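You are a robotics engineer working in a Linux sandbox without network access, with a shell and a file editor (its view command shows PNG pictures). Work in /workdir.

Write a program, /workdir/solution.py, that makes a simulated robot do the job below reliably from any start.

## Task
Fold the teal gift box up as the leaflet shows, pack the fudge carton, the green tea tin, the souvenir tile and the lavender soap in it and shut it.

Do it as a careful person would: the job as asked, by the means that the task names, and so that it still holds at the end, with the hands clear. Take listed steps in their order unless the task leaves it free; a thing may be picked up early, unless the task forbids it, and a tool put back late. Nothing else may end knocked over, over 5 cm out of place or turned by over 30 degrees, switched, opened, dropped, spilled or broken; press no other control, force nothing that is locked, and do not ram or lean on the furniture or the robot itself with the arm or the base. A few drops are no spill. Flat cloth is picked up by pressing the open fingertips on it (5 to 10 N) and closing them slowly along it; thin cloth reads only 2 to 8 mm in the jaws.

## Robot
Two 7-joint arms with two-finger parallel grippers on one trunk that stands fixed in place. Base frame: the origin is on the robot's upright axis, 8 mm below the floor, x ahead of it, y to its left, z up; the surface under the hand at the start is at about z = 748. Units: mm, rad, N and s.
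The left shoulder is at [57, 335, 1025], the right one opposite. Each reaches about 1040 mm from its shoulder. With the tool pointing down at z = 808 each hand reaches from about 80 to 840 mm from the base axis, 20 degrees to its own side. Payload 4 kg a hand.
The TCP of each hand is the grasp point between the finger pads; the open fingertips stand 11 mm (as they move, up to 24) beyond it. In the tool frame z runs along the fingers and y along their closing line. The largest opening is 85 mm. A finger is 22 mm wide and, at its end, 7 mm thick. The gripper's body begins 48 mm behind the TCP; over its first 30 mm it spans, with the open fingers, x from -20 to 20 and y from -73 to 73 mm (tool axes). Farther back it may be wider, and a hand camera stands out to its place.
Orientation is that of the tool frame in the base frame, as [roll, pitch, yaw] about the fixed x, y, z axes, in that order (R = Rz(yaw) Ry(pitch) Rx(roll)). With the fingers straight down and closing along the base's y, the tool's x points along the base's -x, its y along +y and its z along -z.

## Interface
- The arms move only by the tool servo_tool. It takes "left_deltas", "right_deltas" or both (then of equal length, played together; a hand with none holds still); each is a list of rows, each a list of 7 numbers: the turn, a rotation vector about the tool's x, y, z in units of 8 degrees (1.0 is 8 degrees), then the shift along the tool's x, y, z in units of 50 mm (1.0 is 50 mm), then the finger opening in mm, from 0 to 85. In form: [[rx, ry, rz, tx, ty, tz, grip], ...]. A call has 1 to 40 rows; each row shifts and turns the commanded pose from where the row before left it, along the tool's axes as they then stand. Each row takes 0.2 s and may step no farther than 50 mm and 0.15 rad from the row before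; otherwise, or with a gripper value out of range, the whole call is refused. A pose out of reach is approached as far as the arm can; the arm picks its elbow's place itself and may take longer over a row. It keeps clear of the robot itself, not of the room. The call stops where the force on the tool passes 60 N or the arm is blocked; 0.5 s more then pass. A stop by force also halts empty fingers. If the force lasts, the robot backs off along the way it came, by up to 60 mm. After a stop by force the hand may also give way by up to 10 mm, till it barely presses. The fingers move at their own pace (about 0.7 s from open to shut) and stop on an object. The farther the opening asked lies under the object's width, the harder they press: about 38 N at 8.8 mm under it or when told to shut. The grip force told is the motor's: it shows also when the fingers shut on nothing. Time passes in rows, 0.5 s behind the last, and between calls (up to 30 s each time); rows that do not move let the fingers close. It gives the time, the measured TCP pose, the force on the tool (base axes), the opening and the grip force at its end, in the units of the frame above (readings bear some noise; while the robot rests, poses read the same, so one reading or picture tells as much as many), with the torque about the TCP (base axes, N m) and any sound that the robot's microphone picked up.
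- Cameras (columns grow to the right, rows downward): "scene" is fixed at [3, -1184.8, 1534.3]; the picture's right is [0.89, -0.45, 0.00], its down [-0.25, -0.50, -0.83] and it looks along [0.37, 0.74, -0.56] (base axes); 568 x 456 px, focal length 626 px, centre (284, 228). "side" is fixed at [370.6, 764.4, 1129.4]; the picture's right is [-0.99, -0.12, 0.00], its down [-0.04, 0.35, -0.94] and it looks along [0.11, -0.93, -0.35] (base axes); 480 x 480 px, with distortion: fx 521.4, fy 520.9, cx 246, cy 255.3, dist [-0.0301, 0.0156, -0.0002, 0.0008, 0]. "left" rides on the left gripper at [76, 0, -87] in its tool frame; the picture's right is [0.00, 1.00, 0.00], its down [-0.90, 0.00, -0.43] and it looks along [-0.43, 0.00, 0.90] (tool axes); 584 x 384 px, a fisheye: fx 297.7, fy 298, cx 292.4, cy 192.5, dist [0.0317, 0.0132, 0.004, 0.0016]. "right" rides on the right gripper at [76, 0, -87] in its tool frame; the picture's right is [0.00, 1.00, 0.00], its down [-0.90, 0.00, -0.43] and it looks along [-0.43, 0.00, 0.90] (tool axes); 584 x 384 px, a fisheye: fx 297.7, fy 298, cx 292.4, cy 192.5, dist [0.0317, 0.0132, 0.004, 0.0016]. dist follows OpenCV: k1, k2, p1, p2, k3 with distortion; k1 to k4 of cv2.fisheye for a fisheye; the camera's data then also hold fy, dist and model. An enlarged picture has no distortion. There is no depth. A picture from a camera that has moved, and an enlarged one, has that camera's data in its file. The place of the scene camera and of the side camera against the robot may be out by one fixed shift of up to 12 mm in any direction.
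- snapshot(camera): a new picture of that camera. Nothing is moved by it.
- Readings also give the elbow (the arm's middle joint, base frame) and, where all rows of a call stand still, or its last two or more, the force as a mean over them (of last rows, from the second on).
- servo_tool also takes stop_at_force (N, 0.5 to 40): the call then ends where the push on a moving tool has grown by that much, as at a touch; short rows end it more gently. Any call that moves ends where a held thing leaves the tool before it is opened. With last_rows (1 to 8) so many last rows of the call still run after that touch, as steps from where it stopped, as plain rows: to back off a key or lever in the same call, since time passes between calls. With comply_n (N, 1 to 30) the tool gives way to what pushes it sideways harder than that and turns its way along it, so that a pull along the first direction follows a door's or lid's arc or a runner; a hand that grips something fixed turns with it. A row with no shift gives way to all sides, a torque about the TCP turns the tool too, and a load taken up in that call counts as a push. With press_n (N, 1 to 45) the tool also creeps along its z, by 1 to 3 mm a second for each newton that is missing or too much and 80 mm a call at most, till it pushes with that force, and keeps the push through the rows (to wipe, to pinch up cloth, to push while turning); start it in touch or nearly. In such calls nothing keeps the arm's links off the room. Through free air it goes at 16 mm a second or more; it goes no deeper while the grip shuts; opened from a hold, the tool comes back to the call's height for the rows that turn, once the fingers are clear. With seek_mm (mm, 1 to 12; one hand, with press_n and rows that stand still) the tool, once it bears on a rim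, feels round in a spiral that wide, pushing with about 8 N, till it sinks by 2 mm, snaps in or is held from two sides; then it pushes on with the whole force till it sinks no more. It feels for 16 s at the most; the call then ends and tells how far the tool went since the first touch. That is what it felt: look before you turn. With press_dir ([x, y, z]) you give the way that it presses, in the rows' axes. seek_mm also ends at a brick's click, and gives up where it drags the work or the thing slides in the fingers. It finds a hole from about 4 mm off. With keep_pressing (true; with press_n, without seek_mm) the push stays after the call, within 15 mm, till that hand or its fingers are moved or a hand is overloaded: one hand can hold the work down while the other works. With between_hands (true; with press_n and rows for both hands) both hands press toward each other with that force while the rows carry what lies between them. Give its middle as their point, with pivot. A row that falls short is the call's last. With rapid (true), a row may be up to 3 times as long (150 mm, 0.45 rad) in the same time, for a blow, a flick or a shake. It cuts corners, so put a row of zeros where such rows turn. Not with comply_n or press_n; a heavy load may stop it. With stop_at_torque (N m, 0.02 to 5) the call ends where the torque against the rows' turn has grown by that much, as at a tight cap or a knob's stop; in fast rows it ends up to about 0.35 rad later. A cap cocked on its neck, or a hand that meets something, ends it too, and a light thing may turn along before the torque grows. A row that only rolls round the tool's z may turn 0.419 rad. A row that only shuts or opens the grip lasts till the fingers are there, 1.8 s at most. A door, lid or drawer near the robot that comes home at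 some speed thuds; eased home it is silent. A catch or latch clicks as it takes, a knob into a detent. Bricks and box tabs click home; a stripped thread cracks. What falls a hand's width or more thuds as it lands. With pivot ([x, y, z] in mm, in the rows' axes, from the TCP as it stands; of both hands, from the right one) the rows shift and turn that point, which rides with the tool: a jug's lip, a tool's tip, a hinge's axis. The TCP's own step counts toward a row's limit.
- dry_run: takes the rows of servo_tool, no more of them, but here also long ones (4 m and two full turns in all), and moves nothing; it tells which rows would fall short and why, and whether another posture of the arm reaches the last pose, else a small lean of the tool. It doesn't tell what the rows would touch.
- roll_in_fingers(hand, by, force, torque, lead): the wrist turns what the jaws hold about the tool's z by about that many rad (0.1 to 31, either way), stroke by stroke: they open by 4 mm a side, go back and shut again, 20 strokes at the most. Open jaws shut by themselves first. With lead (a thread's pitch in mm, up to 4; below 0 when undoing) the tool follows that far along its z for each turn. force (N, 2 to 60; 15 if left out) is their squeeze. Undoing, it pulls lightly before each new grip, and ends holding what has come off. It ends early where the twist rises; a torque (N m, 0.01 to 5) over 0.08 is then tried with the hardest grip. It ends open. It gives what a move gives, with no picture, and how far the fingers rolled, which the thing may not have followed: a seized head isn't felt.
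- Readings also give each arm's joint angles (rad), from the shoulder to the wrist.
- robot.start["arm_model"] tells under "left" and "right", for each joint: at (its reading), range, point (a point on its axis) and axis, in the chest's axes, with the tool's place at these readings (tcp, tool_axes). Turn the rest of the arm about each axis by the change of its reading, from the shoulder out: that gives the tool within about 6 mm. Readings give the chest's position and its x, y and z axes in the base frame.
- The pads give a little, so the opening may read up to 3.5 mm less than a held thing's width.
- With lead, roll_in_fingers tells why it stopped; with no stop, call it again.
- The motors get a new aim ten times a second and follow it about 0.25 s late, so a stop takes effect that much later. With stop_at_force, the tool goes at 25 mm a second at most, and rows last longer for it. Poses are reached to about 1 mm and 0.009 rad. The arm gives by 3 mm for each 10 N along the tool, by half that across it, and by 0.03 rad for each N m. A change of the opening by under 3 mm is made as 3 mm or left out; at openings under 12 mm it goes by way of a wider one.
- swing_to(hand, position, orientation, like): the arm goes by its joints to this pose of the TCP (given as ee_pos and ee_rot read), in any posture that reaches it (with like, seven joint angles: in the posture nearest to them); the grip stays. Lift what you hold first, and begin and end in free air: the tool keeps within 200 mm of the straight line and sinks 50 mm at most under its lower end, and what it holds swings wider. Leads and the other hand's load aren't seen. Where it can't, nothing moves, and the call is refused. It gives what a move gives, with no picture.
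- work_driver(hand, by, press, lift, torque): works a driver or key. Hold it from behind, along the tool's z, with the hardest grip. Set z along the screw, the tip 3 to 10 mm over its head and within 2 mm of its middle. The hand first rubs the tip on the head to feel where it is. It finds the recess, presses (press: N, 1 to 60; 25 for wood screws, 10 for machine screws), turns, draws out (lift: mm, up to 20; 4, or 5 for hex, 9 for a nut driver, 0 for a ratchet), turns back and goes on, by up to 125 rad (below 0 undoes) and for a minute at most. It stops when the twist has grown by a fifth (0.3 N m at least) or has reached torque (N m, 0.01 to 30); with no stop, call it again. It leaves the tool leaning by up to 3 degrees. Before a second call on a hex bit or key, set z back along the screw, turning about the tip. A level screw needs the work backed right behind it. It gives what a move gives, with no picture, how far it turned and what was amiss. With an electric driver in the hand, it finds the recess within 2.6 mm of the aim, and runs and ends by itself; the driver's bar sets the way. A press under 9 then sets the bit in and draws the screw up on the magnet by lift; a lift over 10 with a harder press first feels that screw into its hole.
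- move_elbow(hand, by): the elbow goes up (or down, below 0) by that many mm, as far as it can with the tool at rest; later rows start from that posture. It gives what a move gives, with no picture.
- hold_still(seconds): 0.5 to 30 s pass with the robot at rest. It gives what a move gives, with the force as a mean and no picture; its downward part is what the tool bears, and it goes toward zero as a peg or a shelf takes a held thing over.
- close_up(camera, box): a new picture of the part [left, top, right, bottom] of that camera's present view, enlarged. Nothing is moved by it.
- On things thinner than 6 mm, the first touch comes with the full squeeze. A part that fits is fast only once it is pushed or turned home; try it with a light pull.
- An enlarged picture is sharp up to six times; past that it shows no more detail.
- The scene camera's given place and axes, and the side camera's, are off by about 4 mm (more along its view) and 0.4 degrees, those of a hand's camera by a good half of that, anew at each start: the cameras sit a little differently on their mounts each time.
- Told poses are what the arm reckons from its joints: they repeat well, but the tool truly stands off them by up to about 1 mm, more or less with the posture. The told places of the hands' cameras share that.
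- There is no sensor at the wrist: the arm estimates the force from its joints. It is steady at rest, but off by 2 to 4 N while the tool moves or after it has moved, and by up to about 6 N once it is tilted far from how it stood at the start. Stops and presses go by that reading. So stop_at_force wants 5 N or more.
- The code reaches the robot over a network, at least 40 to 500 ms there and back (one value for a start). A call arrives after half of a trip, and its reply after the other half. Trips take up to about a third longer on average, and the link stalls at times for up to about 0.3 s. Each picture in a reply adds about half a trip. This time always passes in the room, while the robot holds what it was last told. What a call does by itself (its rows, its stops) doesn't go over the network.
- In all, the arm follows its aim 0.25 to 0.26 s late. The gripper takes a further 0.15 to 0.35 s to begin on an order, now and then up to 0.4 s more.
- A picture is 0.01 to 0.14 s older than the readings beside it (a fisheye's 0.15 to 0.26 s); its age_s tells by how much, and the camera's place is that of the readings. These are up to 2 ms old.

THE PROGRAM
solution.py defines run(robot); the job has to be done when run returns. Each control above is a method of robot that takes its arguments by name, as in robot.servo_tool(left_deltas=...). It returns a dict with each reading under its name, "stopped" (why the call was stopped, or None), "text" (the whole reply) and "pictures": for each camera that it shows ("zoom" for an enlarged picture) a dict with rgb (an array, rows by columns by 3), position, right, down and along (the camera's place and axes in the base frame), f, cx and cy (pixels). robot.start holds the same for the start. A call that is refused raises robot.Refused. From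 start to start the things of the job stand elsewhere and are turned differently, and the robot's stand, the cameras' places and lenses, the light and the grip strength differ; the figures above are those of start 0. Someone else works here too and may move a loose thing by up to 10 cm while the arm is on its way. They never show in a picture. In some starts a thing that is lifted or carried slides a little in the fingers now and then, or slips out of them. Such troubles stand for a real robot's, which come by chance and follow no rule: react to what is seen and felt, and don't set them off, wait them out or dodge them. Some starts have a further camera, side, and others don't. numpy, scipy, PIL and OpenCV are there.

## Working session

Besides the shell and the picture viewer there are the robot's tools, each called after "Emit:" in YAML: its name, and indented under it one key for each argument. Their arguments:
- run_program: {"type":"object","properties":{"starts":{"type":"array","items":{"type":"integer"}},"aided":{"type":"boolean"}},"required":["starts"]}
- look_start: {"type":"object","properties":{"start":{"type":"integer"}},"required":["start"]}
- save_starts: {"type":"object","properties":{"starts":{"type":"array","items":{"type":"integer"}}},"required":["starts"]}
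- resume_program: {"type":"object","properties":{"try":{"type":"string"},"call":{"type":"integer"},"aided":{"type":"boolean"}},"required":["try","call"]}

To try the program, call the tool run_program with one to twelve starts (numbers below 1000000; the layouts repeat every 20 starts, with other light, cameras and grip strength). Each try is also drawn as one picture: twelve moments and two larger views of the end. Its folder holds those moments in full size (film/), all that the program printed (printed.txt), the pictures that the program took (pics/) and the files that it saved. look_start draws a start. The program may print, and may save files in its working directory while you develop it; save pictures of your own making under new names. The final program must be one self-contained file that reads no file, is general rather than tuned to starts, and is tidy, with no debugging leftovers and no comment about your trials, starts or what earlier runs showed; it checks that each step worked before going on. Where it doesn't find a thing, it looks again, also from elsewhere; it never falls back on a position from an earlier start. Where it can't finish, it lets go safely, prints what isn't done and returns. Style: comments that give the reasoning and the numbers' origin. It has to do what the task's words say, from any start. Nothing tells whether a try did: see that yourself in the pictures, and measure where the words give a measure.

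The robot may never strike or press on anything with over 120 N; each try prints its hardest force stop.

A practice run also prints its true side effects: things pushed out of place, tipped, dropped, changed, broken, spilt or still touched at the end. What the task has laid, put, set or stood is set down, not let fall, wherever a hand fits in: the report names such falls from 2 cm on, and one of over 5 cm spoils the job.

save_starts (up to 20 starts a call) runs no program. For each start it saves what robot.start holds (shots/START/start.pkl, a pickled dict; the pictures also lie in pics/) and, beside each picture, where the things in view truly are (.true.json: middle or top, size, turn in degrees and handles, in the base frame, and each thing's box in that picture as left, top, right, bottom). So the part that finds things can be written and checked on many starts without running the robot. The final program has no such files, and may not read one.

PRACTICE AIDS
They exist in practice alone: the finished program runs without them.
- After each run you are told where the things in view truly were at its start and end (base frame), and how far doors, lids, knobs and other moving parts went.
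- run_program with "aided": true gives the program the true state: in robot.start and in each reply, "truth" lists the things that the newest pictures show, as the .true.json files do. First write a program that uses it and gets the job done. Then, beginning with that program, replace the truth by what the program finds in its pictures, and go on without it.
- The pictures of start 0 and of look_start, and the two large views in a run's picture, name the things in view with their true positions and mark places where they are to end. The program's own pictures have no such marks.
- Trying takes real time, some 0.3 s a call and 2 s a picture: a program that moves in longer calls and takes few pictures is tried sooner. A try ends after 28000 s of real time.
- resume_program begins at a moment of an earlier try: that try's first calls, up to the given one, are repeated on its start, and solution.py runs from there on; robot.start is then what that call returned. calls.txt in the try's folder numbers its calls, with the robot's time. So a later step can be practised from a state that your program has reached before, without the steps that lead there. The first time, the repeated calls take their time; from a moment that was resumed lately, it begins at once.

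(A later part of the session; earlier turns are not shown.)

Emit:
run_program:
  starts: [200,201,202,203,204,205,206,207,208,209]

```text
start 200: the program ran to its end; ended at 605 s after 276 calls; force stops 0; side effects: none; picture: runs/036_start200/film.png
truly, at the start (base frame, mm): teal gift box middle [434.0, -49.0, 739.0], turned -175.0 degrees; fudge carton middle [442.0, 276.0, 747.0], turned -109.0 degrees; teal gift box inside top [434.0, -51.0, 740.0], turned -175.0 degrees; green tea tin middle [688.0, 128.0, 748.0], turned 38.0 degrees; souvenir tile middle [597.0, 207.0, 745.0], turned 145.0 degrees; lavender soap middle [480.0, -574.0, 747.0], turned -66.0 degrees; teal gift box lid middle [452.0, -272.0, 739.0], turned to 0.0 degrees (shut 90.0, open 0.0); teal gift box left lid wing middle [560.0, -267.0, 739.0], turned to 0.0 degrees (shut 90.0, open 0.0); teal gift box back wall middle [443.0, -163.0, 739.0], turned to -0.0 degrees (shut 90.0, open 0.0); teal gift box left back ear middle [561.0, -152.0, 739.0], turned to 0.0 degrees (shut 90.0, open 0.0); teal gift box inner wall middle [419.0, 126.0, 739.0], turned to -0.0 degrees (shut 90.0, open 0.0); teal gift box lid flap middle [460.0, -376.0, 739.0], turned to 0.0 degrees (shut 90.0, open 0.0); teal gift box right lid wing middle [344.0, -284.0, 739.0], turned to 0.0 degrees (shut 90.0, open 0.0); teal gift box wall top middle [422.0, 95.0, 739.0], turned to -0.0 degrees (shut 90.0, open 0.0); teal gift box left front ear middle [543.0, 73.0, 739.0], turned to -0.0 degrees (shut 90.0, open 0.0); teal gift box right back ear middle [324.0, -171.0, 739.0], turned to 0.0 degrees (shut 90.0, open 0.0)
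truly, at the end (base frame, mm): teal gift box middle [421.0, 15.0, 739.0], turned 180.0 degrees; fudge carton middle [385.0, 38.0, 750.0], turned -90.0 degrees; teal gift box inside top [421.0, 13.0, 740.0], turned 180.0 degrees; green tea tin middle [452.0, 48.0, 751.0], turned 0.0 degrees; souvenir tile middle [389.0, -33.0, 748.0], turned 90.0 degrees; lavender soap middle [456.0, -18.0, 750.0], turned 90.0 degrees; teal gift box wall top middle [421.0, 98.0, 795.0], turned to 82.3 degrees (shut 90.0, open 0.0); teal gift box front wall middle [421.0, 101.0, 767.0], turned to 89.5 degrees (shut 90.0, open 0.0); teal gift box inner wall middle [421.0, 94.0, 768.0], turned to 96.9 degrees (shut 90.0, open 0.0); teal gift box left front ear middle [484.0, 98.0, 767.0], turned to 89.6 degrees (shut 90.0, open 0.0); teal gift box lid flap middle [421.0, 90.0, 768.0], turned to 87.0 degrees (shut 90.0, open 0.0); teal gift box right front ear middle [359.0, 98.0, 767.0], turned to 89.6 degrees (shut 90.0, open 0.0); teal gift box back wall middle [421.0, -73.0, 767.0], turned to 88.2 degrees (shut 90.0, open 0.0); teal gift box left back ear middle [483.0, -69.0, 767.0], turned to 89.5 degrees (shut 90.0, open 0.0); teal gift box right back ear middle [358.0, -69.0, 767.0], turned to 89.5 degrees (shut 90.0, open 0.0)
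truly, parts that move: teal gift box lid turns from 90 (shut) to 0 (open) degrees: 0 at the start, -1.1 to 92.9 on the way, 92.9 at the end; teal gift box left lid wing turns from 90 (shut) to 0 (open) degrees: 0 at the start, 0 to 161.9 on the way, 95.5 at the end; teal gift box back wall turns from 90 (shut) to 0 (open) degrees: -0 at the start, -0.1 to 90.5 on the way, 88.2 at the end; teal gift box left back ear turns from 90 (shut) to 0 (open) degrees: 0 at the start, -28.1 to 144 on the way, 89.5 at the end; teal gift box inner wall turns from 90 (shut) to 0 (open) degrees: -0 at the start, -2.9 to 108.4 on the way, 96.9 at the end; teal gift box lid flap turns from 90 (shut) to 0 (open) degrees: 0 at the start, -0.9 to 112.9 on the way, 87 at the end; teal gift box right lid wing turns from 90 (shut) to 0 (open) degrees: 0 at the start, 0 to 161.9 on the way, 95.6 at the end; teal gift box wall top turns from 90 (shut) to 0 (open) degrees: -0 at the start, -0 to 98.3 on the way, 82.3 at the end
The box is folded, packed and shut.

start 201: the program ran to its end; ended at 670 s after 276 calls; force stops 0; side effects: none; picture: runs/036_start201/film.png
truly, at the start (base frame, mm): teal gift box middle [506.0, 10.0, 747.0], turned -32.0 degrees; fudge carton middle [444.0, 251.0, 756.0], turned -154.0 degrees; teal gift box inside top [506.0, 12.0, 749.0], turned -32.0 degrees; green tea tin middle [638.0, 411.0, 756.0], turned -131.0 degrees; souvenir tile middle [729.0, 382.0, 754.0], turned -27.0 degrees; lavender soap middle [514.0, -341.0, 756.0], turned -43.0 degrees; teal gift box right front ear middle [546.0, -148.0, 747.0], turned to -0.0 degrees (shut 90.0, open 0.0); teal gift box right side middle [606.0, -53.0, 747.0], turned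 to 0.0 degrees (shut 90.0, open 0.0); teal gift box front wall middle [445.0, -86.0, 747.0], turned to -0.0 degrees (shut 90.0, open 0.0); teal gift box wall top middle [428.0, -113.0, 747.0], turned to -0.0 degrees (shut 90.0, open 0.0); teal gift box inner wall middle [412.0, -138.0, 747.0], turned to -0.0 degrees (shut 90.0, open 0.0); teal gift box right back ear middle [666.0, 42.0, 747.0], turned to 0.0 degrees (shut 90.0, open 0.0); teal gift box left front ear middle [345.0, -22.0, 747.0], turned to -0.0 degrees (shut 90.0, open 0.0); teal gift box back wall middle [566.0, 107.0, 747.0], turned to -0.0 degrees (shut 90.0, open 0.0); teal gift box left side middle [405.0, 74.0, 747.0], turned to 0.0 degrees (shut 90.0, open 0.0); teal gift box left back ear middle [465.0, 169.0, 747.0], turned to 0.0 degrees (shut 90.0, open 0.0)
truly, at the end (base frame, mm): teal gift box middle [467.0, -55.0, 747.0], turned 0.0 degrees; fudge carton middle [430.0, -78.0, 759.0], turned 89.0 degrees; teal gift box inside top [467.0, -53.0, 749.0], turned 0.0 degrees; green tea tin middle [499.0, -89.0, 759.0], turned 165.0 degrees; souvenir tile middle [436.0, -6.0, 757.0], turned -91.0 degrees; lavender soap middle [504.0, -23.0, 759.0], turned 90.0 degrees; teal gift box wall top middle [467.0, -138.0, 803.0], turned to 84.7 degrees (shut 90.0, open 0.0); teal gift box front wall middle [467.0, -142.0, 775.0], turned to 89.5 degrees (shut 90.0, open 0.0); teal gift box left front ear middle [404.0, -138.0, 775.0], turned to 89.6 degrees (shut 90.0, open 0.0); teal gift box inner wall middle [467.0, -135.0, 776.0], turned to 94.6 degrees (shut 90.0, open 0.0); teal gift box lid flap middle [467.0, -130.0, 776.0], turned to 86.4 degrees (shut 90.0, open 0.0); teal gift box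 right front ear middle [529.0, -139.0, 775.0], turned to 89.6 degrees (shut 90.0, open 0.0); teal gift box lid middle [467.0, -48.0, 801.0], turned to 93.5 degrees (shut 90.0, open 0.0); teal gift box left lid wing middle [381.0, -51.0, 779.0], turned to 93.4 degrees (shut 90.0, open 0.0); teal gift box left side middle [375.0, -55.0, 775.0], turned to 89.5 degrees (shut 90.0, open 0.0); teal gift box right lid wing middle [552.0, -51.0, 779.0], turned to 96.4 degrees (shut 90.0, open 0.0)
truly, parts that move: teal gift box right front ear turns from 90 (shut) to 0 (open) degrees: -0 at the start, -36.8 to 147.2 on the way, 89.6 at the end; teal gift box right side turns from 90 (shut) to 0 (open) degrees: 0 at the start, 0 to 149 on the way, 89.5 at the end; teal gift box front wall turns from 90 (shut) to 0 (open) degrees: -0 at the start, -0 to 90.5 on the way, 89.5 at the end; teal gift box wall top turns from 90 (shut) to 0 (open) degrees: -0 at the start, -0 to 98.3 on the way, 84.7 at the end; teal gift box inner wall turns from 90 (shut) to 0 (open) degrees: -0 at the start, -3.2 to 109.5 on the way, 94.6 at the end; teal gift box right back ear turns from 90 (shut) to 0 (open) degrees: 0 at the start, -36.8 to 144.3 on the way, 89.7 at the end; teal gift box left front ear turns from 90 (shut) to 0 (open) degrees: -0 at the start, -39.3 to 144.2 on the way, 89.6 at the end; teal gift box back wall turns from 90 (shut) to 0 (open) degrees: -0 at the start, -0 to 90.5 on the way, 87.8 at the end
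The box is folded, packed and shut.

start 202: the program ran to its end; ended at 703 s after 301 calls; force stops 0; side effects: none; picture: runs/036_start202/film.png
truly, at the start (base frame, mm): teal gift box middle [601.0, 192.0, 734.0], turned 160.0 degrees; fudge carton middle [510.0, 465.0, 743.0], turned 54.0 degrees; teal gift box inside top [601.0, 190.0, 736.0], turned 160.0 degrees; green tea tin middle [740.0, 444.0, 743.0], turned 133.0 degrees; souvenir tile middle [461.0, 359.0, 741.0], turned 177.0 degrees; lavender soap middle [674.0, -229.0, 743.0], turned -112.0 degrees; teal gift box right lid wing middle [422.0, 16.0, 734.0], turned to 0.0 degrees (shut 90.0, open 0.0); teal gift box lid middle [525.0, -18.0, 734.0], turned to 0.0 degrees (shut 90.0, open 0.0); teal gift box lid flap middle [489.0, -116.0, 734.0], turned to 0.0 degrees (shut 90.0, open 0.0); teal gift box right back ear middle [451.0, 127.0, 734.0], turned to 0.0 degrees (shut 90.0, open 0.0); teal gift box right front ear middle [528.0, 338.0, 734.0], turned to -0.0 degrees (shut 90.0, open 0.0); teal gift box back wall middle [562.0, 84.0, 734.0], turned to -0.0 degrees (shut 90.0, open 0.0); teal gift box right side middle [490.0, 233.0, 734.0], turned to 0.0 degrees (shut 90.0, open 0.0); teal gift box inner wall middle [662.0, 357.0, 734.0], turned to -0.0 degrees (shut 90.0, open 0.0); teal gift box wall top middle [651.0, 328.0, 734.0], turned to -0.0 degrees (shut 90.0, open 0.0); teal gift box front wall middle [641.0, 299.0, 734.0], turned to -0.0 degrees (shut 90.0, open 0.0)
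truly, at the end (base frame, mm): teal gift box middle [505.0, 96.0, 734.0], turned -176.0 degrees; fudge carton middle [467.0, 116.0, 746.0], turned -86.0 degrees; teal gift box inside top [505.0, 94.0, 736.0], turned -176.0 degrees; green tea tin middle [533.0, 132.0, 746.0], turned 80.0 degrees; souvenir tile middle [476.0, 44.0, 744.0], turned 95.0 degrees; lavender soap middle [542.0, 63.0, 746.0], turned -86.0 degrees; teal gift box wall top middle [498.0, 179.0, 790.0], turned to 84.7 degrees (shut 90.0, open 0.0); teal gift box right front ear middle [436.0, 174.0, 762.0], turned to 89.6 degrees (shut 90.0, open 0.0); teal gift box front wall middle [498.0, 182.0, 762.0], turned to 89.5 degrees (shut 90.0, open 0.0); teal gift box inner wall middle [499.0, 175.0, 763.0], turned to 94.5 degrees (shut 90.0, open 0.0); teal gift box lid flap middle [499.0, 171.0, 764.0], turned to 86.8 degrees (shut 90.0, open 0.0); teal gift box left front ear middle [561.0, 184.0, 762.0], turned to 89.6 degrees (shut 90.0, open 0.0); teal gift box lid middle [505.0, 89.0, 788.0], turned to 93.0 degrees (shut 90.0, open 0.0); teal gift box right lid wing middle [419.0, 85.0, 767.0], turned to 92.8 degrees (shut 90.0, open 0.0); teal gift box right side middle [413.0, 89.0, 762.0], turned to 89.9 degrees (shut 90.0, open 0.0); teal gift box left lid wing middle [590.0, 99.0, 767.0], turned to 95.8 degrees (shut 90.0, open 0.0)
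truly, parts that move: teal gift box right lid wing turns from 90 (shut) to 0 (open) degrees: 0 at the start, 0 to 157.3 on the way, 92.8 at the end; teal gift box lid turns from 90 (shut) to 0 (open) degrees: 0 at the start, -1.1 to 93 on the way, 93 at the end; teal gift box lid flap turns from 90 (shut) to 0 (open) degrees: 0 at the start, -1.6 to 110.3 on the way, 86.8 at the end; teal gift box right back ear turns from 90 (shut) to 0 (open) degrees: 0 at the start, -34.1 to 145.5 on the way, 89.5 at the end; teal gift box right front ear turns from 90 (shut) to 0 (open) degrees: -0 at the start, -34.2 to 145 on the way, 89.6 at the end; teal gift box back wall turns from 90 (shut) to 0 (open) degrees: -0 at the start, -0.1 to 90.5 on the way, 87.8 at the end; teal gift box right side turns from 90 (shut) to 0 (open) degrees: 0 at the start, -0.1 to 148.4 on the way, 89.9 at the end; teal gift box inner wall turns from 90 (shut) to 0 (open) degrees: -0 at the start, -3.2 to 100.4 on the way, 94.5 at the end
The box is folded, packed and shut.

start 203: the program ran to its end; ended at 634 s after 262 calls; force stops 0; side effects: none; picture: runs/036_start203/film.png
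truly, at the start (base frame, mm): teal gift box middle [525.0, 57.0, 743.0], turned -164.0 degrees; fudge carton middle [444.0, 395.0, 751.0], turned 136.0 degrees; teal gift box inside top [526.0, 55.0, 744.0], turned -164.0 degrees; green tea tin middle [581.0, 445.0, 752.0], turned 94.0 degrees; souvenir tile middle [621.0, 338.0, 749.0], turned -40.0 degrees; lavender soap middle [590.0, -438.0, 751.0], turned 111.0 degrees; teal gift box back wall middle [558.0, -53.0, 743.0], turned to -0.0 degrees (shut 90.0, open 0.0); teal gift box lid middle [589.0, -158.0, 743.0], turned to 0.0 degrees (shut 90.0, open 0.0); teal gift box right back ear middle [443.0, -85.0, 743.0], turned to 0.0 degrees (shut 90.0, open 0.0); teal gift box right lid wing middle [486.0, -192.0, 743.0], turned to 0.0 degrees (shut 90.0, open 0.0); teal gift box left back ear middle [671.0, -18.0, 743.0], turned to 0.0 degrees (shut 90.0, open 0.0); teal gift box left lid wing middle [694.0, -130.0, 743.0], turned to 0.0 degrees (shut 90.0, open 0.0); teal gift box right side middle [411.0, 23.0, 743.0], turned to 0.0 degrees (shut 90.0, open 0.0); teal gift box lid flap middle [618.0, -258.0, 743.0], turned to 0.0 degrees (shut 90.0, open 0.0); teal gift box left side middle [640.0, 90.0, 743.0], turned to 0.0 degrees (shut 90.0, open 0.0); teal gift box front wall middle [493.0, 166.0, 743.0], turned to -0.0 degrees (shut 90.0, open 0.0)
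truly, at the end (base frame, mm): teal gift box middle [496.0, 83.0, 743.0], turned -180.0 degrees; fudge carton middle [461.0, 105.0, 754.0], turned 90.0 degrees; teal gift box inside top [496.0, 81.0, 744.0], turned -180.0 degrees; green tea tin middle [528.0, 115.0, 755.0], turned 34.0 degrees; souvenir tile middle [464.0, 31.0, 752.0], turned -90.0 degrees; lavender soap middle [531.0, 47.0, 754.0], turned 90.0 degrees; teal gift box wall top middle [495.0, 166.0, 798.0], turned to 82.3 degrees (shut 90.0, open 0.0); teal gift box right front ear middle [433.0, 166.0, 770.0], turned to 89.6 degrees (shut 90.0, open 0.0); teal gift box front wall middle [495.0, 169.0, 770.0], turned to 89.5 degrees (shut 90.0, open 0.0); teal gift box inner wall middle [495.0, 162.0, 772.0], turned to 96.9 degrees (shut 90.0, open 0.0); teal gift box lid flap middle [495.0, 158.0, 772.0], turned to 86.6 degrees (shut 90.0, open 0.0); teal gift box left front ear middle [558.0, 166.0, 770.0], turned to 89.6 degrees (shut 90.0, open 0.0); teal gift box lid middle [496.0, 75.0, 796.0], turned to 93.2 degrees (shut 90.0, open 0.0); teal gift box right lid wing middle [410.0, 78.0, 775.0], turned to 94.2 degrees (shut 90.0, open 0.0); teal gift box right side middle [404.0, 82.0, 770.0], turned to 89.5 degrees (shut 90.0, open 0.0); teal gift box left lid wing middle [581.0, 79.0, 775.0], turned to 94.9 degrees (shut 90.0, open 0.0)
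truly, parts that move: teal gift box back wall turns from 90 (shut) to 0 (open) degrees: -0 at the start, -0.1 to 90.5 on the way, 87.8 at the end; teal gift box lid turns from 90 (shut) to 0 (open) degrees: 0 at the start, -1.2 to 93.2 on the way, 93.2 at the end; teal gift box right back ear turns from 90 (shut) to 0 (open) degrees: 0 at the start, -44.2 to 145.3 on the way, 89.5 at the end; teal gift box right lid wing turns from 90 (shut) to 0 (open) degrees: 0 at the start, 0 to 159.8 on the way, 94.2 at the end; teal gift box left back ear turns from 90 (shut) to 0 (open) degrees: 0 at the start, -28.5 to 143.5 on the way, 89.7 at the end; teal gift box left lid wing turns from 90 (shut) to 0 (open) degrees: 0 at the start, 0 to 161.1 on the way, 94.9 at the end; teal gift box right side turns from 90 (shut) to 0 (open) degrees: 0 at the start, 0 to 150.8 on the way, 89.5 at the end; teal gift box lid flap turns from 90 (shut) to 0 (open) degrees: 0 at the start, -1.5 to 109.5 on the way, 86.6 at the end
The box is folded, packed and shut.

start 204: the program ran to its end; ended at 630 s after 285 calls; force stops 0; side effects: none; picture: runs/036_start204/film.png
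truly, at the start (base frame, mm): teal gift box middle [549.0, 108.0, 744.0], turned 162.0 degrees; fudge carton middle [405.0, 391.0, 752.0], turned 155.0 degrees; teal gift box inside top [548.0, 107.0, 745.0], turned 162.0 degrees; green tea tin middle [692.0, 315.0, 753.0], turned 50.0 degrees; souvenir tile middle [679.0, 450.0, 750.0], turned 108.0 degrees; lavender soap middle [597.0, -300.0, 752.0], turned -178.0 degrees; teal gift box right lid wing middle [375.0, -73.0, 744.0], turned to 0.0 degrees (shut 90.0, open 0.0); teal gift box right back ear middle [401.0, 39.0, 744.0], turned to 0.0 degrees (shut 90.0, open 0.0); teal gift box lid middle [479.0, -104.0, 744.0], turned to 0.0 degrees (shut 90.0, open 0.0); teal gift box back wall middle [513.0, 0.0, 744.0], turned to -0.0 degrees (shut 90.0, open 0.0); teal gift box lid flap middle [446.0, -203.0, 744.0], turned to 0.0 degrees (shut 90.0, open 0.0); teal gift box right side middle [436.0, 146.0, 744.0], turned to 0.0 degrees (shut 90.0, open 0.0); teal gift box inner wall middle [604.0, 275.0, 744.0], turned to -0.0 degrees (shut 90.0, open 0.0); teal gift box left lid wing middle [581.0, -141.0, 744.0], turned to 0.0 degrees (shut 90.0, open 0.0); teal gift box right front ear middle [471.0, 253.0, 744.0], turned to -0.0 degrees (shut 90.0, open 0.0); teal gift box wall top middle [595.0, 246.0, 744.0], turned to -0.0 degrees (shut 90.0, open 0.0)
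truly, at the end (base frame, mm): teal gift box middle [513.0, 117.0, 744.0], turned -175.0 degrees; fudge carton middle [475.0, 138.0, 755.0], turned 95.0 degrees; teal gift box inside top [513.0, 115.0, 745.0], turned -175.0 degrees; green tea tin middle [540.0, 152.0, 756.0], turned -11.0 degrees; souvenir tile middle [485.0, 65.0, 753.0], turned 5.0 degrees; lavender soap middle [551.0, 87.0, 755.0], turned -85.0 degrees; teal gift box wall top middle [506.0, 200.0, 800.0], turned to 82.1 degrees (shut 90.0, open 0.0); teal gift box right front ear middle [444.0, 195.0, 772.0], turned to 89.6 degrees (shut 90.0, open 0.0); teal gift box front wall middle [506.0, 203.0, 772.0], turned to 89.5 degrees (shut 90.0, open 0.0); teal gift box inner wall middle [506.0, 196.0, 773.0], turned to 97.1 degrees (shut 90.0, open 0.0); teal gift box lid flap middle [507.0, 192.0, 773.0], turned to 86.6 degrees (shut 90.0, open 0.0); teal gift box left front ear middle [568.0, 205.0, 772.0], turned to 89.6 degrees (shut 90.0, open 0.0); teal gift box lid middle [513.0, 110.0, 797.0], turned to 93.2 degrees (shut 90.0, open 0.0); teal gift box right lid wing middle [428.0, 106.0, 776.0], turned to 93.3 degrees (shut 90.0, open 0.0); teal gift box right side middle [421.0, 109.0, 772.0], turned to 89.5 degrees (shut 90.0, open 0.0); teal gift box left lid wing middle [598.0, 120.0, 776.0], turned to 95.6 degrees (shut 90.0, open 0.0)
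truly, parts that move: teal gift box right lid wing turns from 90 (shut) to 0 (open) degrees: 0 at the start, 0 to 158.4 on the way, 93.3 at the end; teal gift box right back ear turns from 90 (shut) to 0 (open) degrees: 0 at the start, -27.9 to 144.1 on the way, 89.6 at the end; teal gift box lid turns from 90 (shut) to 0 (open) degrees: 0 at the start, -1.2 to 93.3 on the way, 93.2 at the end; teal gift box back wall turns from 90 (shut) to 0 (open) degrees: -0 at the start, -0 to 90.5 on the way, 87.8 at the end; teal gift box lid flap turns from 90 (shut) to 0 (open) degrees: 0 at the start, -1.7 to 112.3 on the way, 86.6 at the end; teal gift box right side turns from 90 (shut) to 0 (open) degrees: 0 at the start, 0 to 146.7 on the way, 89.5 at the end; teal gift box inner wall turns from 90 (shut) to 0 (open) degrees: -0 at the start, -3.3 to 109.9 on the way, 97.1 at the end; teal gift box left lid wing turns from 90 (shut) to 0 (open) degrees: 0 at the start, 0 to 162.1 on the way, 95.6 at the end
The box is folded, packed and shut.

start 205: the program ran to its end; ended at 690 s after 300 calls; force stops 0; side effects: none; picture: runs/036_start205/film.png
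truly, at the start (base frame, mm): teal gift box middle [638.0, 63.0, 746.0], turned 166.0 degrees; fudge carton middle [548.0, 337.0, 755.0], turned 169.0 degrees; teal gift box inside top [638.0, 61.0, 748.0], turned 166.0 degrees; green tea tin middle [824.0, 244.0, 755.0], turned 151.0 degrees; souvenir tile middle [464.0, 245.0, 753.0], turned 33.0 degrees; lavender soap middle [701.0, -334.0, 755.0], turned -48.0 degrees; teal gift box right lid wing middle [479.0, -132.0, 746.0], turned to 0.0 degrees (shut 90.0, open 0.0); teal gift box right back ear middle [496.0, -18.0, 746.0], turned to 0.0 degrees (shut 90.0, open 0.0); teal gift box right front ear middle [549.0, 200.0, 746.0], turned to -0.0 degrees (shut 90.0, open 0.0); teal gift box lid middle [586.0, -154.0, 746.0], turned to 0.0 degrees (shut 90.0, open 0.0); teal gift box back wall middle [611.0, -48.0, 746.0], turned to -0.0 degrees (shut 90.0, open 0.0); teal gift box right side middle [523.0, 91.0, 746.0], turned to 0.0 degrees (shut 90.0, open 0.0); teal gift box lid flap middle [561.0, -256.0, 746.0], turned to 0.0 degrees (shut 90.0, open 0.0); teal gift box inner wall middle [680.0, 233.0, 746.0], turned to -0.0 degrees (shut 90.0, open 0.0); teal gift box wall top middle [673.0, 204.0, 746.0], turned to -0.0 degrees (shut 90.0, open 0.0); teal gift box front wall middle [665.0, 174.0, 746.0], turned to -0.0 degrees (shut 90.0, open 0.0)
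truly, at the end (base frame, mm): teal gift box middle [504.0, 96.0, 746.0], turned -176.0 degrees; fudge carton middle [468.0, 118.0, 758.0], turned 93.0 degrees; teal gift box inside top [504.0, 94.0, 748.0], turned -176.0 degrees; green tea tin middle [534.0, 131.0, 758.0], turned 93.0 degrees; souvenir tile middle [474.0, 45.0, 756.0], turned 4.0 degrees; lavender soap middle [541.0, 63.0, 758.0], turned 94.0 degrees; teal gift box wall top middle [499.0, 179.0, 802.0], turned to 83.4 degrees (shut 90.0, open 0.0); teal gift box right front ear middle [436.0, 175.0, 774.0], turned to 89.6 degrees (shut 90.0, open 0.0); teal gift box front wall middle [498.0, 182.0, 774.0], turned to 89.5 degrees (shut 90.0, open 0.0); teal gift box inner wall middle [499.0, 175.0, 775.0], turned to 95.8 degrees (shut 90.0, open 0.0); teal gift box lid flap middle [499.0, 171.0, 775.0], turned to 86.6 degrees (shut 90.0, open 0.0); teal gift box left front ear middle [561.0, 183.0, 774.0], turned to 89.6 degrees (shut 90.0, open 0.0); teal gift box lid middle [504.0, 89.0, 800.0], turned to 93.3 degrees (shut 90.0, open 0.0); teal gift box right lid wing middle [419.0, 86.0, 778.0], turned to 94.6 degrees (shut 90.0, open 0.0); teal gift box right side middle [412.0, 90.0, 774.0], turned to 89.5 degrees (shut 90.0, open 0.0); teal gift box left lid wing middle [589.0, 97.0, 778.0], turned to 95.5 degrees (shut 90.0, open 0.0)
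truly, parts that move: teal gift box right lid wing turns from 90 (shut) to 0 (open) degrees: 0 at the start, 0 to 160.5 on the way, 94.6 at the end; teal gift box right back ear turns from 90 (shut) to 0 (open) degrees: 0 at the start, -42.5 to 145.2 on the way, 89.7 at the end; teal gift box right front ear turns from 90 (shut) to 0 (open) degrees: -0 at the start, -42.5 to 144.4 on the way, 89.6 at the end; teal gift box lid turns from 90 (shut) to 0 (open) degrees: 0 at the start, -1.1 to 93.3 on the way, 93.3 at the end; teal gift box back wall turns from 90 (shut) to 0 (open) degrees: -0 at the start, -0.1 to 90.5 on the way, 87.8 at the end; teal gift box right side turns from 90 (shut) to 0 (open) degrees: 0 at the start, -0.1 to 150.4 on the way, 89.5 at the end; teal gift box lid flap turns from 90 (shut) to 0 (open) degrees: 0 at the start, -1.6 to 110.8 on the way, 86.6 at the end; teal gift box inner wall turns from 90 (shut) to 0 (open) degrees: -0 at the start, -3.4 to 102.1 on the way, 95.8 at the end
The box is folded, packed and shut.

start 206: the program ran to its end; ended at 632 s after 280 calls; force stops 0; side effects: none; picture: runs/036_start206/film.png
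truly, at the start (base frame, mm): teal gift box middle [518.0, 81.0, 744.0], turned 167.0 degrees; fudge carton middle [579.0, 422.0, 752.0], turned 13.0 degrees; teal gift box inside top [517.0, 80.0, 745.0], turned 167.0 degrees; green tea tin middle [487.0, 356.0, 753.0], turned 79.0 degrees; souvenir tile middle [329.0, 357.0, 750.0], turned -107.0 degrees; lavender soap middle [502.0, -327.0, 752.0], turned -103.0 degrees; teal gift box right back ear middle [377.0, -2.0, 744.0], turned to 0.0 degrees (shut 90.0, open 0.0); teal gift box right lid wing middle [362.0, -116.0, 744.0], turned to 0.0 degrees (shut 90.0, open 0.0); teal gift box back wall middle [492.0, -30.0, 744.0], turned to -0.0 degrees (shut 90.0, open 0.0); teal gift box lid middle [468.0, -136.0, 744.0], turned to 0.0 degrees (shut 90.0, open 0.0); teal gift box right side middle [401.0, 108.0, 744.0], turned to 0.0 degrees (shut 90.0, open 0.0); teal gift box inner wall middle [556.0, 253.0, 744.0], turned to -0.0 degrees (shut 90.0, open 0.0); teal gift box lid flap middle [445.0, -238.0, 744.0], turned to 0.0 degrees (shut 90.0, open 0.0); teal gift box wall top middle [550.0, 223.0, 744.0], turned to -0.0 degrees (shut 90.0, open 0.0); teal gift box right front ear middle [426.0, 217.0, 744.0], turned to -0.0 degrees (shut 90.0, open 0.0); teal gift box left lid wing middle [573.0, -164.0, 744.0], turned to 0.0 degrees (shut 90.0, open 0.0)
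truly, at the end (base frame, mm): teal gift box middle [474.0, 62.0, 744.0], turned -180.0 degrees; fudge carton middle [439.0, 83.0, 755.0], turned -90.0 degrees; teal gift box inside top [474.0, 61.0, 745.0], turned -180.0 degrees; green tea tin middle [506.0, 94.0, 756.0], turned 30.0 degrees; souvenir tile middle [443.0, 11.0, 753.0], turned -180.0 degrees; lavender soap middle [511.0, 27.0, 755.0], turned -90.0 degrees; teal gift box wall top middle [474.0, 146.0, 800.0], turned to 77.5 degrees (shut 90.0, open 0.0); teal gift box right front ear middle [412.0, 146.0, 772.0], turned to 89.6 degrees (shut 90.0, open 0.0); teal gift box front wall middle [474.0, 149.0, 772.0], turned to 89.6 degrees (shut 90.0, open 0.0); teal gift box inner wall middle [474.0, 142.0, 773.0], turned to 101.6 degrees (shut 90.0, open 0.0); teal gift box lid flap middle [474.0, 137.0, 773.0], turned to 86.7 degrees (shut 90.0, open 0.0); teal gift box left front ear middle [537.0, 146.0, 772.0], turned to 89.6 degrees (shut 90.0, open 0.0); teal gift box lid middle [474.0, 55.0, 798.0], turned to 93.2 degrees (shut 90.0, open 0.0); teal gift box right lid wing middle [390.0, 58.0, 776.0], turned to 96.8 degrees (shut 90.0, open 0.0); teal gift box right side middle [383.0, 62.0, 772.0], turned to 89.5 degrees (shut 90.0, open 0.0); teal gift box left lid wing middle [560.0, 59.0, 776.0], turned to 94.8 degrees (shut 90.0, open 0.0)
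truly, parts that move: teal gift box right back ear turns from 90 (shut) to 0 (open) degrees: 0 at the start, -27.9 to 142.3 on the way, 89.7 at the end; teal gift box right lid wing turns from 90 (shut) to 0 (open) degrees: 0 at the start, 0 to 164.3 on the way, 96.8 at the end; teal gift box back wall turns from 90 (shut) to 0 (open) degrees: -0 at the start, -0 to 90.5 on the way, 87.8 at the end; teal gift box lid turns from 90 (shut) to 0 (open) degrees: 0 at the start, -1.1 to 93.2 on the way, 93.2 at the end; teal gift box right side turns from 90 (shut) to 0 (open) degrees: 0 at the start, 0 to 146.9 on the way, 89.5 at the end; teal gift box inner wall turns from 90 (shut) to 0 (open) degrees: -0 at the start, -3.7 to 110.2 on the way, 101.6 at the end; teal gift box lid flap turns from 90 (shut) to 0 (open) degrees: 0 at the start, -1.2 to 112.8 on the way, 86.7 at the end; teal gift box wall top turns from 90 (shut) to 0 (open) degrees: -0 at the start, -0 to 84.6 on the way, 77.5 at the end
The box is folded, packed and shut.

start 207: the program ran to its end; ended at 609 s after 285 calls; force stops 0; side effects: none; picture: runs/036_start207/film.png
truly, at the start (base frame, mm): teal gift box middle [415.0, 56.0, 736.0], turned -179.0 degrees; fudge carton middle [367.0, 354.0, 744.0], turned 56.0 degrees; teal gift box inside top [415.0, 54.0, 737.0], turned -179.0 degrees; green tea tin middle [621.0, 294.0, 745.0], turned 114.0 degrees; souvenir tile middle [516.0, 304.0, 742.0], turned 115.0 degrees; lavender soap middle [543.0, -505.0, 744.0], turned -20.0 degrees; teal gift box left back ear middle [535.0, -55.0, 736.0], turned to 0.0 degrees (shut 90.0, open 0.0); teal gift box left lid wing middle [526.0, -170.0, 736.0], turned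 to 0.0 degrees (shut 90.0, open 0.0); teal gift box back wall middle [416.0, -58.0, 736.0], turned to -0.0 degrees (shut 90.0, open 0.0); teal gift box left side middle [534.0, 57.0, 736.0], turned to 0.0 degrees (shut 90.0, open 0.0); teal gift box lid middle [418.0, -167.0, 736.0], turned to 0.0 degrees (shut 90.0, open 0.0); teal gift box inner wall middle [413.0, 231.0, 736.0], turned to -0.0 degrees (shut 90.0, open 0.0); teal gift box wall top middle [413.0, 201.0, 736.0], turned to -0.0 degrees (shut 90.0, open 0.0); teal gift box left front ear middle [533.0, 170.0, 736.0], turned to -0.0 degrees (shut 90.0, open 0.0); teal gift box front wall middle [414.0, 170.0, 736.0], turned to -0.0 degrees (shut 90.0, open 0.0); gift box leaflet middle [816.0, -143.0, 867.0], turned -88.0 degrees
truly, at the end (base frame, mm): teal gift box middle [470.0, 55.0, 736.0], turned 180.0 degrees; fudge carton middle [435.0, 76.0, 747.0], turned -90.0 degrees; teal gift box inside top [470.0, 53.0, 737.0], turned 180.0 degrees; green tea tin middle [502.0, 86.0, 748.0], turned 59.0 degrees; souvenir tile middle [437.0, 4.0, 745.0], turned 90.0 degrees; lavender soap middle [505.0, 19.0, 747.0], turned 90.0 degrees; teal gift box wall top middle [471.0, 138.0, 791.0], turned to 84.8 degrees (shut 90.0, open 0.0); teal gift box front wall middle [471.0, 141.0, 764.0], turned to 89.5 degrees (shut 90.0, open 0.0); teal gift box inner wall middle [471.0, 134.0, 765.0], turned to 94.4 degrees (shut 90.0, open 0.0); teal gift box lid flap middle [471.0, 130.0, 765.0], turned to 86.7 degrees (shut 90.0, open 0.0); teal gift box left front ear middle [533.0, 138.0, 764.0], turned to 89.6 degrees (shut 90.0, open 0.0); teal gift box lid middle [470.0, 48.0, 790.0], turned to 93.1 degrees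 (shut 90.0, open 0.0); teal gift box right lid wing middle [385.0, 51.0, 768.0], turned to 95.0 degrees (shut 90.0, open 0.0); teal gift box right side middle [379.0, 55.0, 764.0], turned to 89.4 degrees (shut 90.0, open 0.0); teal gift box back wall middle [470.0, -33.0, 764.0], turned to 87.8 degrees (shut 90.0, open 0.0); teal gift box left lid wing middle [555.0, 50.0, 768.0], turned to 95.5 degrees (shut 90.0, open 0.0)
truly, parts that move: teal gift box left back ear turns from 90 (shut) to 0 (open) degrees: 0 at the start, -47.4 to 143.6 on the way, 89.5 at the end; teal gift box left lid wing turns from 90 (shut) to 0 (open) degrees: 0 at the start, 0 to 162.2 on the way, 95.5 at the end; teal gift box back wall turns from 90 (shut) to 0 (open) degrees: -0 at the start, -0 to 90.5 on the way, 87.8 at the end; teal gift box left side turns from 90 (shut) to 0 (open) degrees: 0 at the start, 0 to 151.8 on the way, 89.4 at the end; teal gift box lid turns from 90 (shut) to 0 (open) degrees: 0 at the start, -1.1 to 93.1 on the way, 93.1 at the end; teal gift box inner wall turns from 90 (shut) to 0 (open) degrees: -0 at the start, -3.5 to 108 on the way, 94.4 at the end; teal gift box wall top turns from 90 (shut) to 0 (open) degrees: -0 at the start, -0 to 98.2 on the way, 84.8 at the end; teal gift box left front ear turns from 90 (shut) to 0 (open) degrees: -0 at the start, -47.4 to 147.9 on the way, 89.6 at the end
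The box is folded, packed and shut.

start 208: the program ran to its end; ended at 695 s after 300 calls; force stops 0; side effects: none; picture: runs/036_start208/film.png
truly, at the start (base frame, mm): teal gift box middle [562.0, 52.0, 734.0], turned 170.0 degrees; fudge carton middle [326.0, 248.0, 742.0], turned -56.0 degrees; teal gift box inside top [562.0, 50.0, 735.0], turned 170.0 degrees; green tea tin middle [354.0, 110.0, 743.0], turned 2.0 degrees; souvenir tile middle [294.0, 410.0, 740.0], turned 109.0 degrees; lavender soap middle [329.0, -335.0, 742.0], turned -46.0 degrees; teal gift box back wall middle [542.0, -61.0, 734.0], turned to -0.0 degrees (shut 90.0, open 0.0); teal gift box lid middle [522.0, -168.0, 734.0], turned to 0.0 degrees (shut 90.0, open 0.0); teal gift box right back ear middle [425.0, -38.0, 734.0], turned to 0.0 degrees (shut 90.0, open 0.0); teal gift box left back ear middle [659.0, -80.0, 734.0], turned to 0.0 degrees (shut 90.0, open 0.0); teal gift box right lid wing middle [415.0, -153.0, 734.0], turned to 0.0 degrees (shut 90.0, open 0.0); teal gift box left lid wing middle [629.0, -191.0, 734.0], turned to 0.0 degrees (shut 90.0, open 0.0); teal gift box lid flap middle [504.0, -271.0, 734.0], turned to 0.0 degrees (shut 90.0, open 0.0); teal gift box right side middle [445.0, 73.0, 734.0], turned to 0.0 degrees (shut 90.0, open 0.0); teal gift box left side middle [679.0, 31.0, 734.0], turned to 0.0 degrees (shut 90.0, open 0.0); gift box leaflet middle [829.0, -137.0, 865.0], turned -87.0 degrees
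truly, at the end (base frame, mm): teal gift box middle [494.0, 83.0, 734.0], turned 180.0 degrees; fudge carton middle [458.0, 107.0, 745.0], turned -90.0 degrees; teal gift box inside top [494.0, 82.0, 735.0], turned 180.0 degrees; green tea tin middle [525.0, 118.0, 746.0], turned -60.0 degrees; souvenir tile middle [461.0, 34.0, 743.0], turned 0.0 degrees; lavender soap middle [529.0, 50.0, 745.0], turned 90.0 degrees; teal gift box wall top middle [494.0, 167.0, 789.0], turned to 82.2 degrees (shut 90.0, open 0.0); teal gift box right front ear middle [432.0, 167.0, 761.0], turned to 89.6 degrees (shut 90.0, open 0.0); teal gift box front wall middle [494.0, 170.0, 761.0], turned to 89.5 degrees (shut 90.0, open 0.0); teal gift box inner wall middle [494.0, 163.0, 763.0], turned to 97.0 degrees (shut 90.0, open 0.0); teal gift box lid flap middle [494.0, 159.0, 762.0], turned to 86.5 degrees (shut 90.0, open 0.0); teal gift box left front ear middle [557.0, 166.0, 761.0], turned to 89.6 degrees (shut 90.0, open 0.0); teal gift box lid middle [494.0, 76.0, 787.0], turned to 93.3 degrees (shut 90.0, open 0.0); teal gift box right lid wing middle [409.0, 80.0, 766.0], turned to 95.1 degrees (shut 90.0, open 0.0); teal gift box right side middle [402.0, 84.0, 761.0], turned to 89.5 degrees (shut 90.0, open 0.0); teal gift box left lid wing middle [578.0, 79.0, 766.0], turned to 97.0 degrees (shut 90.0, open 0.0)
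truly, parts that move: teal gift box back wall turns from 90 (shut) to 0 (open) degrees: -0 at the start, -0 to 90.5 on the way, 87.8 at the end; teal gift box lid turns from 90 (shut) to 0 (open) degrees: 0 at the start, -1.2 to 93.3 on the way, 93.3 at the end; teal gift box right back ear turns from 90 (shut) to 0 (open) degrees: 0 at the start, -27.9 to 144.1 on the way, 89.7 at the end; teal gift box left back ear turns from 90 (shut) to 0 (open) degrees: 0 at the start, -55.1 to 144.5 on the way, 89.5 at the end; teal gift box right lid wing turns from 90 (shut) to 0 (open) degrees: 0 at the start, 0 to 161.3 on the way, 95.1 at the end; teal gift box left lid wing turns from 90 (shut) to 0 (open) degrees: 0 at the start, 0 to 164.6 on the way, 97 at the end; teal gift box lid flap turns from 90 (shut) to 0 (open) degrees: 0 at the start, -1.4 to 110.8 on the way, 86.5 at the end; teal gift box right side turns from 90 (shut) to 0 (open) degrees: 0 at the start, 0 to 146.7 on the way, 89.5 at the end
The box is folded, packed and shut.

start 209: the program ran to its end; ended at 683 s after 278 calls; force stops 0; side effects: none; picture: runs/036_start209/film.png
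truly, at the start (base frame, mm): teal gift box middle [638.0, 119.0, 736.0], turned 170.0 degrees; fudge carton middle [517.0, 436.0, 745.0], turned -65.0 degrees; teal gift box inside top [638.0, 118.0, 738.0], turned 170.0 degrees; green tea tin middle [655.0, 425.0, 745.0], turned 34.0 degrees; souvenir tile middle [815.0, 270.0, 743.0], turned 108.0 degrees; lavender soap middle [576.0, -307.0, 745.0], turned -3.0 degrees; teal gift box right lid wing middle [491.0, -84.0, 736.0], turned to 0.0 degrees (shut 90.0, open 0.0); teal gift box lid middle [598.0, -100.0, 736.0], turned to 0.0 degrees (shut 90.0, open 0.0); teal gift box lid flap middle [579.0, -203.0, 736.0], turned to 0.0 degrees (shut 90.0, open 0.0); teal gift box right back ear middle [501.0, 30.0, 736.0], turned to 0.0 degrees (shut 90.0, open 0.0); teal gift box back wall middle [618.0, 7.0, 736.0], turned to -0.0 degrees (shut 90.0, open 0.0); teal gift box right front ear middle [542.0, 252.0, 736.0], turned to -0.0 degrees (shut 90.0, open 0.0); teal gift box left lid wing middle [704.0, -123.0, 736.0], turned to 0.0 degrees (shut 90.0, open 0.0); teal gift box inner wall middle [670.0, 292.0, 736.0], turned to -0.0 degrees (shut 90.0, open 0.0); teal gift box wall top middle [665.0, 262.0, 736.0], turned to -0.0 degrees (shut 90.0, open 0.0); teal gift box left back ear middle [735.0, -13.0, 736.0], turned to 0.0 degrees (shut 90.0, open 0.0)
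truly, at the end (base frame, mm): teal gift box middle [530.0, 125.0, 736.0], turned -172.0 degrees; fudge carton middle [491.0, 144.0, 748.0], turned -82.0 degrees; teal gift box inside top [530.0, 124.0, 738.0], turned -172.0 degrees; green tea tin middle [557.0, 162.0, 748.0], turned -22.0 degrees; souvenir tile middle [505.0, 72.0, 746.0], turned 8.0 degrees; lavender soap middle [571.0, 98.0, 748.0], turned 98.0 degrees; teal gift box wall top middle [518.0, 208.0, 792.0], turned to 83.8 degrees (shut 90.0, open 0.0); teal gift box right front ear middle [457.0, 199.0, 764.0], turned to 89.6 degrees (shut 90.0, open 0.0); teal gift box front wall middle [518.0, 211.0, 764.0], turned to 89.5 degrees (shut 90.0, open 0.0); teal gift box inner wall middle [519.0, 204.0, 765.0], turned to 95.4 degrees (shut 90.0, open 0.0); teal gift box lid flap middle [520.0, 200.0, 765.0], turned to 86.5 degrees (shut 90.0, open 0.0); teal gift box left front ear middle [580.0, 217.0, 764.0], turned to 89.6 degrees (shut 90.0, open 0.0); teal gift box lid middle [531.0, 118.0, 790.0], turned to 93.3 degrees (shut 90.0, open 0.0); teal gift box right lid wing middle [446.0, 109.0, 768.0], turned to 93.3 degrees (shut 90.0, open 0.0); teal gift box right side middle [439.0, 113.0, 764.0], turned to 89.5 degrees (shut 90.0, open 0.0); teal gift box left lid wing middle [614.0, 133.0, 768.0], turned to 96.4 degrees (shut 90.0, open 0.0)
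truly, parts that move: teal gift box right lid wing turns from 90 (shut) to 0 (open) degrees: 0 at the start, 0 to 157.8 on the way, 93.3 at the end; teal gift box lid turns from 90 (shut) to 0 (open) degrees: 0 at the start, -1.1 to 93.3 on the way, 93.3 at the end; teal gift box lid flap turns from 90 (shut) to 0 (open) degrees: 0 at the start, -1.1 to 111.3 on the way, 86.5 at the end; teal gift box right back ear turns from 90 (shut) to 0 (open) degrees: 0 at the start, -33.5 to 145.1 on the way, 89.5 at the end; teal gift box back wall turns from 90 (shut) to 0 (open) degrees: -0 at the start, -0.1 to 90.5 on the way, 87.8 at the end; teal gift box right front ear turns from 90 (shut) to 0 (open) degrees: -0 at the start, -33.6 to 146.7 on the way, 89.6 at the end; teal gift box left lid wing turns from 90 (shut) to 0 (open) degrees: 0 at the start, 0 to 162.9 on the way, 96.4 at the end; teal gift box inner wall turns from 90 (shut) to 0 (open) degrees: -0 at the start, -3.8 to 109.5 on the way, 95.4 at the end
The box is folded, packed and shut.
```

View /workdir/runs/036_start206/film.png

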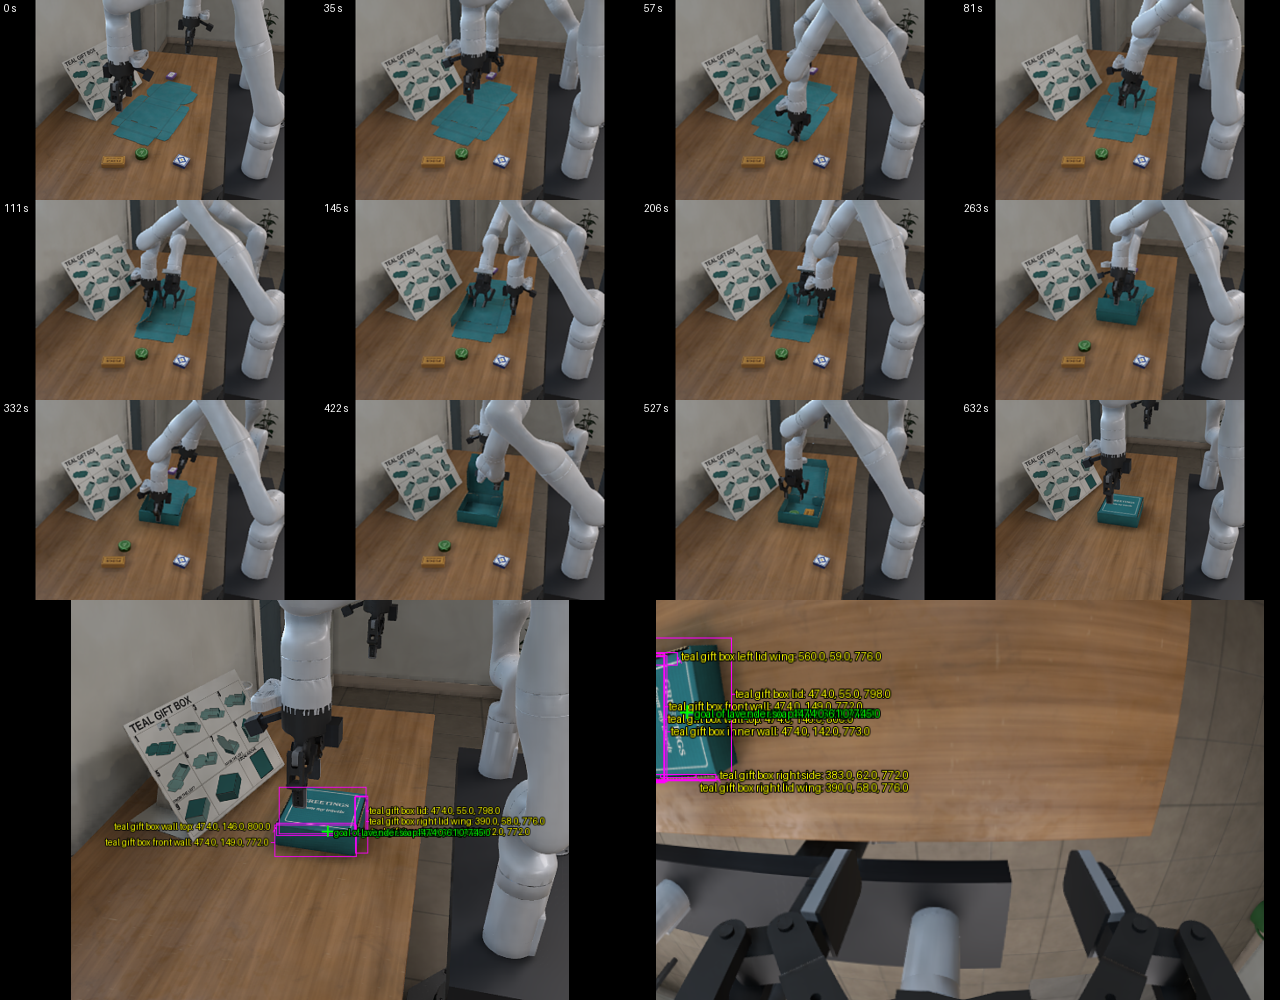

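```bash
cd /workdir && cp solution.py solution_036.py; ls runs/036_start206 runs/036_start206/film; head -5 runs/036_start206/calls.txt; grep -il "click" runs/036_start20*/*.txt
```

```text
runs/036_start206:
calls.txt
film
film.png
pics
printed.txt
solution.py

runs/036_start206/film:
00_0s.png
01_35s.png
02_57s.png
03_81s.png
04_111s.png
05_145s.png
06_206s.png
07_263s.png
08_332s.png
09_422s.png
10_527s.png
11_632s.png
1 2.8 s swing_to
2 17.6 s swing_to
3 18.8 s servo_tool
4 18.9 s snapshot
5 19.0 s snapshot
```

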